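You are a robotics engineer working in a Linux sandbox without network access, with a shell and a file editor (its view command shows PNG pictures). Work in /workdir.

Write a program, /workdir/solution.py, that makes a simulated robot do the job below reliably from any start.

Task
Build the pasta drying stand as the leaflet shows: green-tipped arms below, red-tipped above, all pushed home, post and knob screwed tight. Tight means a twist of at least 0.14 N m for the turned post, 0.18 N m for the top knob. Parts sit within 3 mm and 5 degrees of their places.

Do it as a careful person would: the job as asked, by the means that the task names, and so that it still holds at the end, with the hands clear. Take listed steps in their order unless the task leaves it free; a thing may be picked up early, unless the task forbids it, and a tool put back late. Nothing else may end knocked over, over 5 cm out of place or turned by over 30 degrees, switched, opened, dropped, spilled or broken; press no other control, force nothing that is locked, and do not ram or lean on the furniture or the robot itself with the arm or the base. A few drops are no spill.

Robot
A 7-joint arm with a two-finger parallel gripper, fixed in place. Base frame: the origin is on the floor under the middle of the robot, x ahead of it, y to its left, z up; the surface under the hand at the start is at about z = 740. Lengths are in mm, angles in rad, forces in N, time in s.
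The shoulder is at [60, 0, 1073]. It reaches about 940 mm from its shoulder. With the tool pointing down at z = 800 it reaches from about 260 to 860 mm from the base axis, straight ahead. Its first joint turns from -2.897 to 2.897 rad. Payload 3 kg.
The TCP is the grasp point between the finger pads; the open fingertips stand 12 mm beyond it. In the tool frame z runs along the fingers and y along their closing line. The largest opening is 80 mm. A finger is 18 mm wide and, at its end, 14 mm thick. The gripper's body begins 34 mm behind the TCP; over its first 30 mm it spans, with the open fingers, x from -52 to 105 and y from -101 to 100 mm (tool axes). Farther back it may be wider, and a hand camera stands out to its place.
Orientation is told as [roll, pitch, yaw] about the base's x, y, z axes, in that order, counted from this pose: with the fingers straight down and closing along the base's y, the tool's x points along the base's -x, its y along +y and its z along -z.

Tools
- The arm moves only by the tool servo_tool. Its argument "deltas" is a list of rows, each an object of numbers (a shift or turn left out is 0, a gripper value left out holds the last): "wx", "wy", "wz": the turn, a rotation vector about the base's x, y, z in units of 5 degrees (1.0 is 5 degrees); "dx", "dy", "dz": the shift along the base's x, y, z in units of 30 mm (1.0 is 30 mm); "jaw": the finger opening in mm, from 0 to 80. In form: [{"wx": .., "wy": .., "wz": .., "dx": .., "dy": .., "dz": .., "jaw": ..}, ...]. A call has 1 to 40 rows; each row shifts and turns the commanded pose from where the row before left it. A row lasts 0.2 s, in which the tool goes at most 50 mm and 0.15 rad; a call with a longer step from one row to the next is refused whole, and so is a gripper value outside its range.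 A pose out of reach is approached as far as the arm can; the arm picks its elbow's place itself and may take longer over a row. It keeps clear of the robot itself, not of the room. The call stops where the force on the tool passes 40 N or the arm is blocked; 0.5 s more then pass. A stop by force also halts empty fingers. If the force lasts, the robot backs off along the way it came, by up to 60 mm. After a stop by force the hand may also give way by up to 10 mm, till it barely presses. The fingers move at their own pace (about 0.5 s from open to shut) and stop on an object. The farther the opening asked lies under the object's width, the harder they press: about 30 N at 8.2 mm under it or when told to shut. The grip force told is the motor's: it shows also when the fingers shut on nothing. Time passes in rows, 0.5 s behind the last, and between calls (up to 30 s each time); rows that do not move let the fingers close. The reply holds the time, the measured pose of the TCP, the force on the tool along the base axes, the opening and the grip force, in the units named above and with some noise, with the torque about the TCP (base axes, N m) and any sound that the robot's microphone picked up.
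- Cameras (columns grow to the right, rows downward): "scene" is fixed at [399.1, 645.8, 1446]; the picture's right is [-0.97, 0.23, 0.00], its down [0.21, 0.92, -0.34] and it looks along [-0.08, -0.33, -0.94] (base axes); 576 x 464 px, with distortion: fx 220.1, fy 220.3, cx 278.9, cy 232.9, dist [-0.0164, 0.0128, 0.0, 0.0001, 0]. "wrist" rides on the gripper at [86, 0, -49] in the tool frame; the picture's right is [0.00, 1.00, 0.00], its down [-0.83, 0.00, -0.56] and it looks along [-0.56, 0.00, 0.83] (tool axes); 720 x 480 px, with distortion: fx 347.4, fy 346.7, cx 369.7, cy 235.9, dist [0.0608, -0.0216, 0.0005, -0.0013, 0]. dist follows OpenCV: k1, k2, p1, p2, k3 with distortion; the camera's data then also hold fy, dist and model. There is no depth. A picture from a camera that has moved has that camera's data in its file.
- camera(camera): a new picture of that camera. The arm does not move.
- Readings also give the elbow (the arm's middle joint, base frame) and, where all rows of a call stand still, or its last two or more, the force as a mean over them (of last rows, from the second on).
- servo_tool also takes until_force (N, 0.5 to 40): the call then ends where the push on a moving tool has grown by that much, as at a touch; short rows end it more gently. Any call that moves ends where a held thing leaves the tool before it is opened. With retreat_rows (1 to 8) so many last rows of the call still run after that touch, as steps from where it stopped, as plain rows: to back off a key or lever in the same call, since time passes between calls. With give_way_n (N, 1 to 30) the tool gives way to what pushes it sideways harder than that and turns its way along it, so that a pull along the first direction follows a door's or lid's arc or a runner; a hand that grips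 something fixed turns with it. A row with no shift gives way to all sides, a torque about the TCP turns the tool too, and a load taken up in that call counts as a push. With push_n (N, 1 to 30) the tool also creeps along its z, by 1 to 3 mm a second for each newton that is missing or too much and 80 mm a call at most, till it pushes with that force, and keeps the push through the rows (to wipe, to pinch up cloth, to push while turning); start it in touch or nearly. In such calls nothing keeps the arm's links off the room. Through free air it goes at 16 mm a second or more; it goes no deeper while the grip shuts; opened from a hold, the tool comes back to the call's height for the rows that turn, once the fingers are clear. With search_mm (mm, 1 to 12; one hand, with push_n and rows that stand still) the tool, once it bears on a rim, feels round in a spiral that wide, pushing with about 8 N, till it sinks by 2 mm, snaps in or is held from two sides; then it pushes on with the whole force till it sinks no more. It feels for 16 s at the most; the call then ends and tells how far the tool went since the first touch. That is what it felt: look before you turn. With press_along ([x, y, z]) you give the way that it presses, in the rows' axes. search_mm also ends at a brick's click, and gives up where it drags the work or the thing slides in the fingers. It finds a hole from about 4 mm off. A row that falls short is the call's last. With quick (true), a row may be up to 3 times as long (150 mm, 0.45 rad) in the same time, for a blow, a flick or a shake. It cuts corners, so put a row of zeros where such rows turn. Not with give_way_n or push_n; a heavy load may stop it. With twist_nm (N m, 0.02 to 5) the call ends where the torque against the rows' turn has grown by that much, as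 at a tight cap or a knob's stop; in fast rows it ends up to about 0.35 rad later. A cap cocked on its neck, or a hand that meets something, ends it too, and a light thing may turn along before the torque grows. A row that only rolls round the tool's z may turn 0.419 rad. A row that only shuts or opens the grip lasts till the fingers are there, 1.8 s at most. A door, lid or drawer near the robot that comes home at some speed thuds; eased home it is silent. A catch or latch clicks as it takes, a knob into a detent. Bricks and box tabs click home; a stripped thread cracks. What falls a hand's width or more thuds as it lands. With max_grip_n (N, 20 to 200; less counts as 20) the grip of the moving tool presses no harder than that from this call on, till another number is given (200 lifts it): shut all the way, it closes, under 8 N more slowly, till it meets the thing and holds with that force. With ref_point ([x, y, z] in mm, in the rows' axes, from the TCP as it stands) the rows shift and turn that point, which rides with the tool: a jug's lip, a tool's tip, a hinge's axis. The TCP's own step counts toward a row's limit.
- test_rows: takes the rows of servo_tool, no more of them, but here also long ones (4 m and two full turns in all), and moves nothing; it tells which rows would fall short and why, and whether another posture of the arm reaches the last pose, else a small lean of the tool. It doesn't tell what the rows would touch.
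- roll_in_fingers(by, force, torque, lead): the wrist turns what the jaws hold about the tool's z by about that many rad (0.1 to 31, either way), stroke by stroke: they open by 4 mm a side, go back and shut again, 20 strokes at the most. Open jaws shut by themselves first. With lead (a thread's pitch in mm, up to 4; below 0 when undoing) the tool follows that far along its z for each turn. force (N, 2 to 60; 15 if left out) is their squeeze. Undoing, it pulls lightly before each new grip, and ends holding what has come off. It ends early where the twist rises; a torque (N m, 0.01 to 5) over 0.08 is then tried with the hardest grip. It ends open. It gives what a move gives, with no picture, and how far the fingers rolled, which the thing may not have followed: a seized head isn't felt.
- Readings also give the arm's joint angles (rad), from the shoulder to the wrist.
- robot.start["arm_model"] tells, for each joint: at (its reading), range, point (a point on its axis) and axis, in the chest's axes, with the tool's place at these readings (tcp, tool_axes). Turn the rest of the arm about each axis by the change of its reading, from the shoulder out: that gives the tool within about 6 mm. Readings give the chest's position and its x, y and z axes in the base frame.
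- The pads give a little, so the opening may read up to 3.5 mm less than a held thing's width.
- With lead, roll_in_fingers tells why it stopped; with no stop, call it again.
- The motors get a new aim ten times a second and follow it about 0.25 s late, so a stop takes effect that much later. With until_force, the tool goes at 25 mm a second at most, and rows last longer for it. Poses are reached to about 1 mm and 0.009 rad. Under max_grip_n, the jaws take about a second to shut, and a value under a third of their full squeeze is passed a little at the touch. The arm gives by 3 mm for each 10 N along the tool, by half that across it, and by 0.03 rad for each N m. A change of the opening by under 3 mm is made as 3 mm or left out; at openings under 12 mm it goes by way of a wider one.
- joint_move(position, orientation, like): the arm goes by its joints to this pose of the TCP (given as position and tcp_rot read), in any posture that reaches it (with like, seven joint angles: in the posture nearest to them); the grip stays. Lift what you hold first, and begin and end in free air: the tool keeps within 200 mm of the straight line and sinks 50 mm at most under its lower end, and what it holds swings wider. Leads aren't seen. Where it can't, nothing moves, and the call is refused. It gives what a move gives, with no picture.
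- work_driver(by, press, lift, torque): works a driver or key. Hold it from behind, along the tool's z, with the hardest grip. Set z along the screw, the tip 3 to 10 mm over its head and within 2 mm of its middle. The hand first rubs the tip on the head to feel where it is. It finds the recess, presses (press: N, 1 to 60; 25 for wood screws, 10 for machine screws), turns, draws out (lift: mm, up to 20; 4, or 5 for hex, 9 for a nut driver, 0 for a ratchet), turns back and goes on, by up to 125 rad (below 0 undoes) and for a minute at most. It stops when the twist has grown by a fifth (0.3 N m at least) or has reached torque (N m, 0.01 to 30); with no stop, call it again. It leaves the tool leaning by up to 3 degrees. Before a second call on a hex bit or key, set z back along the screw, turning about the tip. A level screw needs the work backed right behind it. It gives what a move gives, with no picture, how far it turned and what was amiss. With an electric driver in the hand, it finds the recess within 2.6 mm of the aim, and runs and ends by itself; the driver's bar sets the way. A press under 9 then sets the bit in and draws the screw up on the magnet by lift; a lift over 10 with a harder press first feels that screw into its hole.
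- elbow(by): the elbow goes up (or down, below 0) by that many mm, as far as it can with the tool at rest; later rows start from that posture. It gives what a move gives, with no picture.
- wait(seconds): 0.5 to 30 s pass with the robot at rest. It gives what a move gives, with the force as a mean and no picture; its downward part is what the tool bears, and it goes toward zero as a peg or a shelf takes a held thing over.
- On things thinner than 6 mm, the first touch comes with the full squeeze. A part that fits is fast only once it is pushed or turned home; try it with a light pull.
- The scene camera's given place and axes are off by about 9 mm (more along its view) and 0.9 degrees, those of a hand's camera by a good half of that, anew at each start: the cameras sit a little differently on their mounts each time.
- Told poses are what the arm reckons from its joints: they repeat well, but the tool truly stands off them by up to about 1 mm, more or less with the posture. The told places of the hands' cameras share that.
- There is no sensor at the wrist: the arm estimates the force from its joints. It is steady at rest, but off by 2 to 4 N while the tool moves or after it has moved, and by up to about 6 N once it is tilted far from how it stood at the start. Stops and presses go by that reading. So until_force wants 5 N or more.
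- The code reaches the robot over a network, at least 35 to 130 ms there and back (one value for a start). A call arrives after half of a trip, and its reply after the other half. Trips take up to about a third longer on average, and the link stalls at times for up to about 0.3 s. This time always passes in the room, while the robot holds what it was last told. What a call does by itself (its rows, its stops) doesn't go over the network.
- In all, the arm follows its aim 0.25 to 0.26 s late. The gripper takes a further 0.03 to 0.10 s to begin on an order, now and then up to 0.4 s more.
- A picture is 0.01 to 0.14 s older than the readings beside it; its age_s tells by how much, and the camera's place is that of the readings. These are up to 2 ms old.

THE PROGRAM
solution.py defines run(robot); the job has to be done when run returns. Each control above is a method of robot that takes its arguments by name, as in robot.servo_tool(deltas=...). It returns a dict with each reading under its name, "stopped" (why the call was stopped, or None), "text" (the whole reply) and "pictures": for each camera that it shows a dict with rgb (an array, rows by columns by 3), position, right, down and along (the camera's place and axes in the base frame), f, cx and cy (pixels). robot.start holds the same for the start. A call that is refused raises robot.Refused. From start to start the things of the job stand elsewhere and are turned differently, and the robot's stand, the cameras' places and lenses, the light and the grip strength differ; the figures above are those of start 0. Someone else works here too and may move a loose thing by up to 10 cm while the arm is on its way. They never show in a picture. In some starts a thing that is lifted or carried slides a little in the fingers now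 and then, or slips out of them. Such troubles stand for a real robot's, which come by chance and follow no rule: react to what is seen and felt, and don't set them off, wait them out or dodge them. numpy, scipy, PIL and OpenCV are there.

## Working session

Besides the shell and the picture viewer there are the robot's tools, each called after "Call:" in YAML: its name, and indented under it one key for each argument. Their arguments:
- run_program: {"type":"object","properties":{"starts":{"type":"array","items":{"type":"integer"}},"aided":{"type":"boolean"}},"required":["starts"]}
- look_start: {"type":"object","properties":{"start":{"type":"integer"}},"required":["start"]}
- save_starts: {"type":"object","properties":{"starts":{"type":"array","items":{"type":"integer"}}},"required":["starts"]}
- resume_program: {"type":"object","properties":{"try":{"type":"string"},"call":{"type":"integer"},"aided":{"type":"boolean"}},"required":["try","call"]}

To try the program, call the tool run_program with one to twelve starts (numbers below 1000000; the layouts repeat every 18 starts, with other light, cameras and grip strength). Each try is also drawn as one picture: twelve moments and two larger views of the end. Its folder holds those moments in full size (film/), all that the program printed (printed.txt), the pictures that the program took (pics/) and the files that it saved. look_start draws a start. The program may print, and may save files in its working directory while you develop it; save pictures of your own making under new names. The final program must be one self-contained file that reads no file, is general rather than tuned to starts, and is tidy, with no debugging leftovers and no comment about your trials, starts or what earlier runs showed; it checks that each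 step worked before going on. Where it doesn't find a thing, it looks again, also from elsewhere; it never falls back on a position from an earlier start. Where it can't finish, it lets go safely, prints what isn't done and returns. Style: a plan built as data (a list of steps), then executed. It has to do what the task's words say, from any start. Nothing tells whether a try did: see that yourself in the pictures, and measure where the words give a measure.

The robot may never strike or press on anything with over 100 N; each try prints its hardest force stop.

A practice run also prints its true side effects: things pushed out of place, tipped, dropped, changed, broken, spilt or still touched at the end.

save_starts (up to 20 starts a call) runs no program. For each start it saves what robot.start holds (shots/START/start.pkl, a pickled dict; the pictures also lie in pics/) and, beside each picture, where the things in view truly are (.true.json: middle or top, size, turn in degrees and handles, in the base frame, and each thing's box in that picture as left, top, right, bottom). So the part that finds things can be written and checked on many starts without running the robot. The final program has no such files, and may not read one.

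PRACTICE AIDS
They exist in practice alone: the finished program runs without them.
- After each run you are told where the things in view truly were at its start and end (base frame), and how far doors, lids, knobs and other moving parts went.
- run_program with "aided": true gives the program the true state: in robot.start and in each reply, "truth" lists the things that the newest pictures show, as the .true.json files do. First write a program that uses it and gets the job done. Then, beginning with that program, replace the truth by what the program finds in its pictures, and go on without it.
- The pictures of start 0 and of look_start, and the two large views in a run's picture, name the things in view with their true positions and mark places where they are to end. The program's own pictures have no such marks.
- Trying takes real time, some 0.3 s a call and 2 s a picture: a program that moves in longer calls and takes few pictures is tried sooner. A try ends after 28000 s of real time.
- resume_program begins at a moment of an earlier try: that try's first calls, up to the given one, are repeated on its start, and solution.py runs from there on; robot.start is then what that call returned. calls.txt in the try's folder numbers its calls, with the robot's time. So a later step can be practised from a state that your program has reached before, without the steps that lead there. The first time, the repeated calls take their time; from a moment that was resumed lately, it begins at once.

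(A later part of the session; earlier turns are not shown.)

```bash
cd /workdir && for r in 051_start324 051_start325 051_start327 051_start328 051_start329 051_start330 051_start332 051_start333 051_start338; do echo $r $(grep gauge runs/$r/log.txt | sed -E 's/.*tilt ([0-9.]+)\/([0-9.]+) true gap ([-0-9.None]+) z ([0-9.]+).*/\4:\2:\3/' | tr '\n' ' '); done
```

```text
051_start324 gauge #299 {'gr': 1.0, 'wo': 0.97} gap -0.9 unseen true gap None z 0 foot None post-foot 0 knob-post 0 hub None gauge #330 {'gr': 1.0, 'wo': 0.97} gap -0.5 unseen true gap None z 0 foot None post-foot 0 knob-post 0 hub None gauge #358 {'gr': 0.98, 'wo': 0.97} gap -0.8 unseen true gap None z 0 foot None post-foot 0 knob-post 0 hub None gauge #385 {'gr': 0.99, 'wo': 0.95} gap -0.4 unseen true gap None z 0 foot None post-foot 0 knob-post 0 hub None gauge #418 {'re': 0.99, 'wo': 0.77} gap 0.5 unseen true gap None z 0 foot None post-foot 0 knob-post 0 hub None gauge #447 {'re': 1.0} gap -0.2 unseen true gap None z 0 foot None post-foot 0 knob-post 0 hub None gauge #480 {'re': 0.92} gap -0.1 unseen true gap None z 0 foot None post-foot 0 knob-post 0 hub None gauge #516 {'re': 1.0} gap -0.7 unseen true gap None z 0 foot None post-foot 0 knob-post 0 hub None gauge #553 {'gr': 0.98, 'wo': 0.97} gap -0.9 unseen true gap None z 0 foot None post-foot 0 knob-post 0 hub None gauge #556 {'gr': 1.0, 'wo': 0.97} gap -0.6 unseen true gap None z 0 foot None post-foot 0 knob-post 0 hub None gauge #559 {'gr': 1.0, 'wo': 0.97} gap -1.0 unseen true gap None z 0 foot None post-foot 0 knob-post 0 hub None gauge #562 {'gr': 0.93, 'wo': 0.97} gap -0.3 unseen true gap None z 0 foot None post-foot 0 knob-post 0 hub None gauge #566 {'re': 0.99} gap 0.3 unseen true gap None z 0 foot None post-foot 0 knob-post 0 hub None gauge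 #570 {'re': 0.99} gap -0.1 unseen true gap None z 0 foot None post-foot 0 knob-post 0 hub None gauge #573 {'re': 0.91} gap -0.4 unseen true gap None z 0 foot None post-foot 0 knob-post 0 hub None gauge #576 {'re': 1.0} gap -0.6 unseen true gap None z 0 foot None post-foot 0 knob-post 0 hub None
051_start325 gauge #388 {'wo': 0.98, 'gr': 0.99} gap -0.5 unseen true gap None z 0 foot None post-foot 0 knob-post 0 hub None gauge #425 {'wo': 0.96, 'gr': 1.0} gap -1.3 unseen true gap None z 0 foot None post-foot 0 knob-post 0 hub None gauge #456 {'wo': 0.98, 'gr': 1.0} gap 0.6 unseen true gap None z 0 foot None post-foot 0 knob-post 0 hub None gauge #489 {'wo': 0.91, 'gr': 0.95} gap -0.8 unseen true gap None z 0 foot None post-foot 0 knob-post 0 hub None gauge #526 {'re': 1.0} gap -0.6 unseen true gap None z 0 foot None post-foot 0 knob-post 0 hub None gauge #558 {'re': 1.0} gap -0.0 unseen true gap None z 0 foot None post-foot 0 knob-post 0 hub None gauge #589 {'re': 1.0} gap -0.4 unseen true gap None z 0 foot None post-foot 0 knob-post 0 hub None gauge #626 {'re': 1.0} gap -0.3 unseen true gap None z 0 foot None post-foot 0 knob-post 0 hub None gauge #668 {'wo': 1.0, 'gr': 1.0} gap -0.3 unseen true gap None z 0 foot None post-foot 0 knob-post 0 hub None gauge #671 {'wo': 0.98, 'gr': 1.0} gap -1.2 unseen true gap None z 0 foot None post-foot 0 knob-post 0 hub None gauge #674 {'wo': 0.97, 'gr': 1.0} gap 0.7 unseen true gap None z 0 foot None post-foot 0 knob-post 0 hub None gauge #678 {'wo': 0.96, 'gr': 0.97} gap -0.7 unseen true gap None z 0 foot None post-foot 0 knob-post 0 hub None gauge #682 {'re': 0.99} gap -0.5 unseen true gap None z 0 foot None post-foot 0 knob-post 0 hub None gauge #685 {'re': 1.0} gap -0.1 unseen true gap None z 0 foot None post-foot 0 knob-post 0 hub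 None gauge #688 {'re': 1.0} gap -0.7 unseen true gap None z 0 foot None post-foot 0 knob-post 0 hub None gauge #691 {'re': 0.99} gap -0.3 unseen true gap None z 0 foot None post-foot 0 knob-post 0 hub None
051_start327 gauge #305 {'gr': 1.0, 'wo': 0.97} gap -1.2 unseen true gap None z 0 foot None post-foot 0 knob-post 0 hub None gauge #338 {'gr': 1.0, 'wo': 0.97} gap -0.6 unseen true gap None z 0 foot None post-foot 0 knob-post 0 hub None gauge #364 {'gr': 1.0, 'wo': 0.98} gap -1.6 unseen true gap None z 0 foot None post-foot 0 knob-post 0 hub None gauge #397 {'gr': 0.98, 'wo': 0.98} gap -0.9 unseen true gap None z 0 foot None post-foot 0 knob-post 0 hub None gauge #432 {'re': 1.0} gap -1.0 unseen true gap None z 0 foot None post-foot 0 knob-post 0 hub None gauge #465 {'re': 1.0} gap -1.6 unseen true gap None z 0 foot None post-foot 0 knob-post 0 hub None gauge #494 {'re': 1.0} gap -1.4 unseen true gap None z 0 foot None post-foot 0 knob-post 0 hub None gauge #525 {'re': 1.0} gap -1.4 unseen true gap None z 0 foot None post-foot 0 knob-post 0 hub None gauge #562 {'gr': 1.0, 'wo': 0.98} gap -1.0 unseen true gap None z 0 foot None post-foot 0 knob-post 0 hub None gauge #565 {'gr': 1.0, 'wo': 0.98} gap -0.4 unseen true gap None z 0 foot None post-foot 0 knob-post 0 hub None gauge #568 {'gr': 1.0, 'wo': 0.98} gap -1.6 unseen true gap None z 0 foot None post-foot 0 knob-post 0 hub None gauge #572 {'gr': 0.97, 'wo': 0.95} gap -0.9 unseen true gap None z 0 foot None post-foot 0 knob-post 0 hub None gauge #576 {'re': 1.0} gap -1.3 unseen true gap None z 0 foot None post-foot 0 knob-post 0 hub None gauge #579 {'re': 1.0} gap -1.6 unseen true gap None z 0 foot None post-foot 0 knob-post 0 hub None gauge #582 {'re': 0.99} gap -1.2 unseen true gap None z 0 foot None post-foot 0 knob-post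 0 hub None gauge #585 {'re': 1.0} gap -1.8 unseen true gap None z 0 foot None post-foot 0 knob-post 0 hub None
051_start328 gauge #297 {'gr': 1.0, 'wo': 0.98} gap 0.4 unseen true gap None z 0 foot None post-foot 0 knob-post 0 hub None gauge #334 {'gr': 1.0, 'wo': 0.96} gap -1.2 unseen true gap None z 0 foot None post-foot 0 knob-post 0 hub None gauge #363 {'gr': 0.97, 'wo': 0.97} gap -1.3 unseen true gap None z 0 foot None post-foot 0 knob-post 0 hub None gauge #396 {'gr': 0.98, 'wo': 0.96} gap -1.2 unseen true gap None z 0 foot None post-foot 0 knob-post 0 hub None gauge #425 {'re': 0.99} gap -1.6 unseen true gap None z 0 foot None post-foot 0 knob-post 0 hub None gauge #459 {'re': 1.0} gap -1.9 unseen true gap None z 0 foot None post-foot 0 knob-post 0 hub None gauge #495 {'re': 0.99} gap -1.6 unseen true gap None z 0 foot None post-foot 0 knob-post 0 hub None gauge #530 {'re': 1.0} gap -1.8 unseen true gap None z 0 foot None post-foot 0 knob-post 0 hub None gauge #568 {'gr': 1.0, 'wo': 0.97} gap 0.6 unseen true gap None z 0 foot None post-foot 0 knob-post 0 hub None gauge #571 {'gr': 1.0, 'wo': 0.98} gap -1.1 unseen true gap None z 0 foot None post-foot 0 knob-post 0 hub None gauge #574 {'gr': 0.98, 'wo': 0.96} gap -1.2 unseen true gap None z 0 foot None post-foot 0 knob-post 0 hub None gauge #577 {'gr': 0.96, 'wo': 0.96} gap -1.1 unseen true gap None z 0 foot None post-foot 0 knob-post 0 hub None gauge #581 {'re': 0.99} gap -1.4 unseen true gap None z 0 foot None post-foot 0 knob-post 0 hub None gauge #585 {'re': 1.0} gap -1.9 unseen true gap None z 0 foot None post-foot 0 knob-post 0 hub None gauge #588 {'re': 0.99} gap -1.5 unseen true gap None z 0 foot None post-foot 0 knob-post 0 hub None gauge #591 {'re': 1.0, 'wo': 0.84} gap -1.8 unseen true gap None z 0 foot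 None post-foot 0 knob-post 0 hub None
051_start329 gauge #268 {'wo': 0.98, 'gr': 1.0} gap -1.2 unseen true gap None z 0 foot None post-foot 0 knob-post 0 hub None gauge #305 {'wo': 0.98, 'gr': 1.0} gap -0.3 unseen true gap None z 0 foot None post-foot 0 knob-post 0 hub None gauge #336 {'wo': 0.97, 'gr': 1.0} gap -1.3 unseen true gap None z 0 foot None post-foot 0 knob-post 0 hub None gauge #371 {'wo': 0.98, 'gr': 0.97} gap -0.3 unseen true gap None z 0 foot None post-foot 0 knob-post 0 hub None gauge #408 {'re': 1.0} gap -0.2 unseen true gap None z 0 foot None post-foot 0 knob-post 0 hub None gauge #444 {'re': 1.0} gap -0.3 unseen true gap None z 0 foot None post-foot 0 knob-post 0 hub None gauge #472 {'re': 0.99} gap -0.6 unseen true gap None z 0 foot None post-foot 0 knob-post 0 hub None gauge #501 {'re': 0.99} gap 1.3 unseen true gap None z 0 foot None post-foot 0 knob-post 0 hub None gauge #520 {'re': 1.0} gap -0.6 unseen true gap None z 0 foot None post-foot 0 knob-post 0 hub None gauge #561 {'wo': 0.96, 'gr': 1.0} gap -1.0 unseen true gap None z 0 foot None post-foot 0 knob-post 0 hub None gauge #564 {'wo': 0.98, 'gr': 1.0} gap -0.1 unseen true gap None z 0 foot None post-foot 0 knob-post 0 hub None gauge #567 {'wo': 0.96, 'gr': 0.98} gap -1.5 unseen true gap None z 0 foot None post-foot 0 knob-post 0 hub None gauge #570 {'wo': 0.96, 'gr': 1.0} gap -0.3 unseen true gap None z 0 foot None post-foot 0 knob-post 0 hub None gauge #574 {'re': 1.0} gap -0.3 unseen true gap None z 0 foot None post-foot 0 knob-post 0 hub None gauge #578 {'re': 1.0} gap -0.3 unseen true gap None z 0 foot None post-foot 0 knob-post 0 hub None gauge #581 {'re': 1.0} gap -0.9 unseen true gap None z 0 foot None post-foot 0 knob-post 0 hub None gauge #584 {'re': 1.0} gap -0.3 unseen true gap None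 z 0 foot None post-foot 0 knob-post 0 hub None
051_start330 gauge #290 {'wo': 0.97, 'gr': 0.96} gap -0.5 unseen true gap None z 0 foot None post-foot 0 knob-post 0 hub None gauge #322 {'wo': 0.96, 'gr': 0.98} gap -1.5 unseen true gap None z 0 foot None post-foot 0 knob-post 0 hub None gauge #356 {'wo': 0.97, 'gr': 1.0} gap -0.3 unseen true gap None z 0 foot None post-foot 0 knob-post 0 hub None gauge #394 {'wo': 0.92, 'gr': 0.99} gap -1.5 unseen true gap None z 0 foot None post-foot 0 knob-post 0 hub None gauge #427 {'re': 0.98} gap -1.7 unseen true gap None z 0 foot None post-foot 0 knob-post 0 hub None gauge #460 {'wo': 0.81, 're': 0.94} gap -0.8 unseen true gap None z 0 foot None post-foot 0 knob-post 0 hub None gauge #492 {'wo': 0.74, 're': 1.0} gap -0.9 unseen true gap None z 0 foot None post-foot 0 knob-post 0 hub None gauge #521 {'re': 1.0} gap -1.0 unseen true gap None z 0 foot None post-foot 0 knob-post 0 hub None gauge #563 {'wo': 0.97, 'gr': 0.96} gap -0.6 unseen true gap None z 0 foot None post-foot 0 knob-post 0 hub None gauge #566 {'wo': 0.95, 'gr': 0.97} gap -1.5 unseen true gap None z 0 foot None post-foot 0 knob-post 0 hub None gauge #569 {'wo': 0.98, 'gr': 1.0} gap -0.5 unseen true gap None z 0 foot None post-foot 0 knob-post 0 hub None gauge #573 {'wo': 0.91, 'gr': 0.99} gap -1.6 unseen true gap None z 0 foot None post-foot 0 knob-post 0 hub None gauge #577 {'re': 0.98} gap -1.8 unseen true gap None z 0 foot None post-foot 0 knob-post 0 hub None gauge #580 {'re': 1.0} gap -1.6 unseen true gap None z 0 foot None post-foot 0 knob-post 0 hub None gauge #583 {'re': 1.0} gap -1.2 unseen true gap None z 0 foot None post-foot 0 knob-post 0 hub None gauge #586 {'wo': 0.73, 're': 0.99} gap -1.3 unseen true gap None z 0 foot None post-foot 0 knob-post 0 hub None
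051_start332 gauge #332 {'gr': 1.0, 'wo': 0.98} gap -0.7 unseen true gap None z 0 foot None post-foot 0 knob-post 0 hub None gauge #360 {'gr': 1.0, 'wo': 0.98} gap -0.9 unseen true gap None z 0 foot None post-foot 0 knob-post 0 hub None gauge #390 {'gr': 1.0, 'wo': 0.96} gap -1.0 unseen true gap None z 0 foot None post-foot 0 knob-post 0 hub None gauge #423 {'gr': 1.0, 'wo': 0.96} gap -1.2 unseen true gap None z 0 foot None post-foot 0 knob-post 0 hub None gauge #456 {'re': 1.0} gap -1.3 unseen true gap None z 0 foot None post-foot 0 knob-post 0 hub None gauge #487 {'re': 1.0} gap -1.4 unseen true gap None z 0 foot None post-foot 0 knob-post 0 hub None gauge #520 {'re': 1.0} gap -1.1 unseen true gap None z 0 foot None post-foot 0 knob-post 0 hub None gauge #603 {'re': 1.0} gap -1.1 unseen true gap None z 0 foot None post-foot 0 knob-post 0 hub None gauge #645 {'gr': 1.0, 'wo': 0.98} gap -0.7 unseen true gap None z 0 foot None post-foot 0 knob-post 0 hub None gauge #648 {'gr': 1.0, 'wo': 0.96} gap -0.7 unseen true gap None z 0 foot None post-foot 0 knob-post 0 hub None gauge #651 {'gr': 1.0, 'wo': 0.96} gap -0.9 unseen true gap None z 0 foot None post-foot 0 knob-post 0 hub None gauge #654 {'gr': 1.0, 'wo': 0.96} gap -1.2 unseen true gap None z 0 foot None post-foot 0 knob-post 0 hub None gauge #658 {'re': 1.0} gap -1.3 unseen true gap None z 0 foot None post-foot 0 knob-post 0 hub None gauge #662 {'re': 1.0} gap -1.2 unseen true gap None z 0 foot None post-foot 0 knob-post 0 hub None gauge #665 {'re': 1.0} gap -1.5 unseen true gap None z 0 foot None post-foot 0 knob-post 0 hub None gauge #668 {'re': 1.0} gap -1.1 unseen true gap None z 0 foot None post-foot 0 knob-post 0 hub None
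051_start333 gauge #278 {'wo': 0.97, 'gr': 1.0} gap -0.8 unseen true gap None z 0 foot None post-foot 0 knob-post 0 hub None gauge #310 {'wo': 0.92, 'gr': 1.0} gap -1.5 unseen true gap None z 0 foot None post-foot 0 knob-post 0 hub None gauge #342 {'wo': 0.97, 'gr': 1.0} gap -0.6 unseen true gap None z 0 foot None post-foot 0 knob-post 0 hub None gauge #374 {'wo': 0.96, 'gr': 1.0} gap -1.3 unseen true gap None z 0 foot None post-foot 0 knob-post 0 hub None gauge #410 {'wo': 0.73, 're': 1.0} gap -0.9 unseen true gap None z 0 foot None post-foot 0 knob-post 0 hub None gauge #442 {'re': 1.0} gap -0.9 unseen true gap None z 0 foot None post-foot 0 knob-post 0 hub None gauge #476 {'re': 1.0} gap -1.1 unseen true gap None z 0 foot None post-foot 0 knob-post 0 hub None gauge #510 {'re': 1.0} gap -1.8 unseen true gap None z 0 foot None post-foot 0 knob-post 0 hub None gauge #552 {'wo': 0.97, 'gr': 1.0} gap -0.8 unseen true gap None z 0 foot None post-foot 0 knob-post 0 hub None gauge #555 {'wo': 0.94, 'gr': 1.0} gap -1.4 unseen true gap None z 0 foot None post-foot 0 knob-post 0 hub None gauge #558 {'wo': 0.97, 'gr': 1.0} gap -0.7 unseen true gap None z 0 foot None post-foot 0 knob-post 0 hub None gauge #561 {'wo': 0.97, 'gr': 1.0} gap -1.3 unseen true gap None z 0 foot None post-foot 0 knob-post 0 hub None gauge #565 {'re': 0.99} gap -1.5 unseen true gap None z 0 foot None post-foot 0 knob-post 0 hub None gauge #569 {'wo': 0.62, 're': 1.0} gap -1.0 unseen true gap None z 0 foot None post-foot 0 knob-post 0 hub None gauge #572 {'wo': 0.82, 're': 1.0} gap -1.7 unseen true gap None z 0 foot None post-foot 0 knob-post 0 hub None gauge #575 {'wo': 0.67, 're': 1.0} gap -1.7 unseen true gap None z 0 foot None post-foot 0 knob-post 0 hub None
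051_start338 gauge #290 {'wo': 0.97, 'gr': 1.0} gap -1.0 unseen true gap None z 0 foot None post-foot 0 knob-post 0 hub None gauge #321 {'wo': 0.97, 'gr': 1.0} gap -1.0 unseen true gap None z 0 foot None post-foot 0 knob-post 0 hub None gauge #357 {'wo': 0.97, 'gr': 1.0} gap -1.2 unseen true gap None z 0 foot None post-foot 0 knob-post 0 hub None gauge #384 {'wo': 0.97, 'gr': 0.96} gap -1.1 unseen true gap None z 0 foot None post-foot 0 knob-post 0 hub None gauge #416 {'re': 0.99} gap -1.5 unseen true gap None z 0 foot None post-foot 0 knob-post 0 hub None gauge #446 {'re': 1.0} gap -1.4 unseen true gap None z 0 foot None post-foot 0 knob-post 0 hub None gauge #483 {'re': 0.93} gap -0.6 unseen true gap None z 0 foot None post-foot 0 knob-post 0 hub None gauge #514 {'re': 0.98} gap -1.5 unseen true gap None z 0 foot None post-foot 0 knob-post 0 hub None gauge #552 {'wo': 0.98, 'gr': 1.0} gap -0.8 unseen true gap None z 0 foot None post-foot 0 knob-post 0 hub None gauge #555 {'wo': 0.97, 'gr': 1.0} gap -0.7 unseen true gap None z 0 foot None post-foot 0 knob-post 0 hub None gauge #558 {'wo': 0.98, 'gr': 1.0} gap -0.9 unseen true gap None z 0 foot None post-foot 0 knob-post 0 hub None gauge #561 {'wo': 0.97, 'gr': 0.96} gap -1.1 unseen true gap None z 0 foot None post-foot 0 knob-post 0 hub None gauge #565 {'re': 0.99, 'wo': 0.82} gap -1.0 unseen true gap None z 0 foot None post-foot 0 knob-post 0 hub None gauge #569 {'re': 1.0, 'wo': 0.77} gap 1.6 unseen true gap None z 0 foot None post-foot 0 knob-post 0 hub None gauge #572 {'re': 0.97, 'wo': 0.79} gap 0.3 unseen true gap None z 0 foot None post-foot 0 knob-post 0 hub None gauge #575 {'re': 1.0, 'wo': 0.79} gap -1.0 unseen true gap None z 0 foot None post-foot 0 knob-post 0 hub None
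```

```bash
cd /workdir && cmp solution.py bak/solution_071.py && echo same && wc -l solution.py && ls
```

```text
same
1741 solution.py
__pycache__
bak
dev
pics
runs
shots
solution.py
src
start0
```

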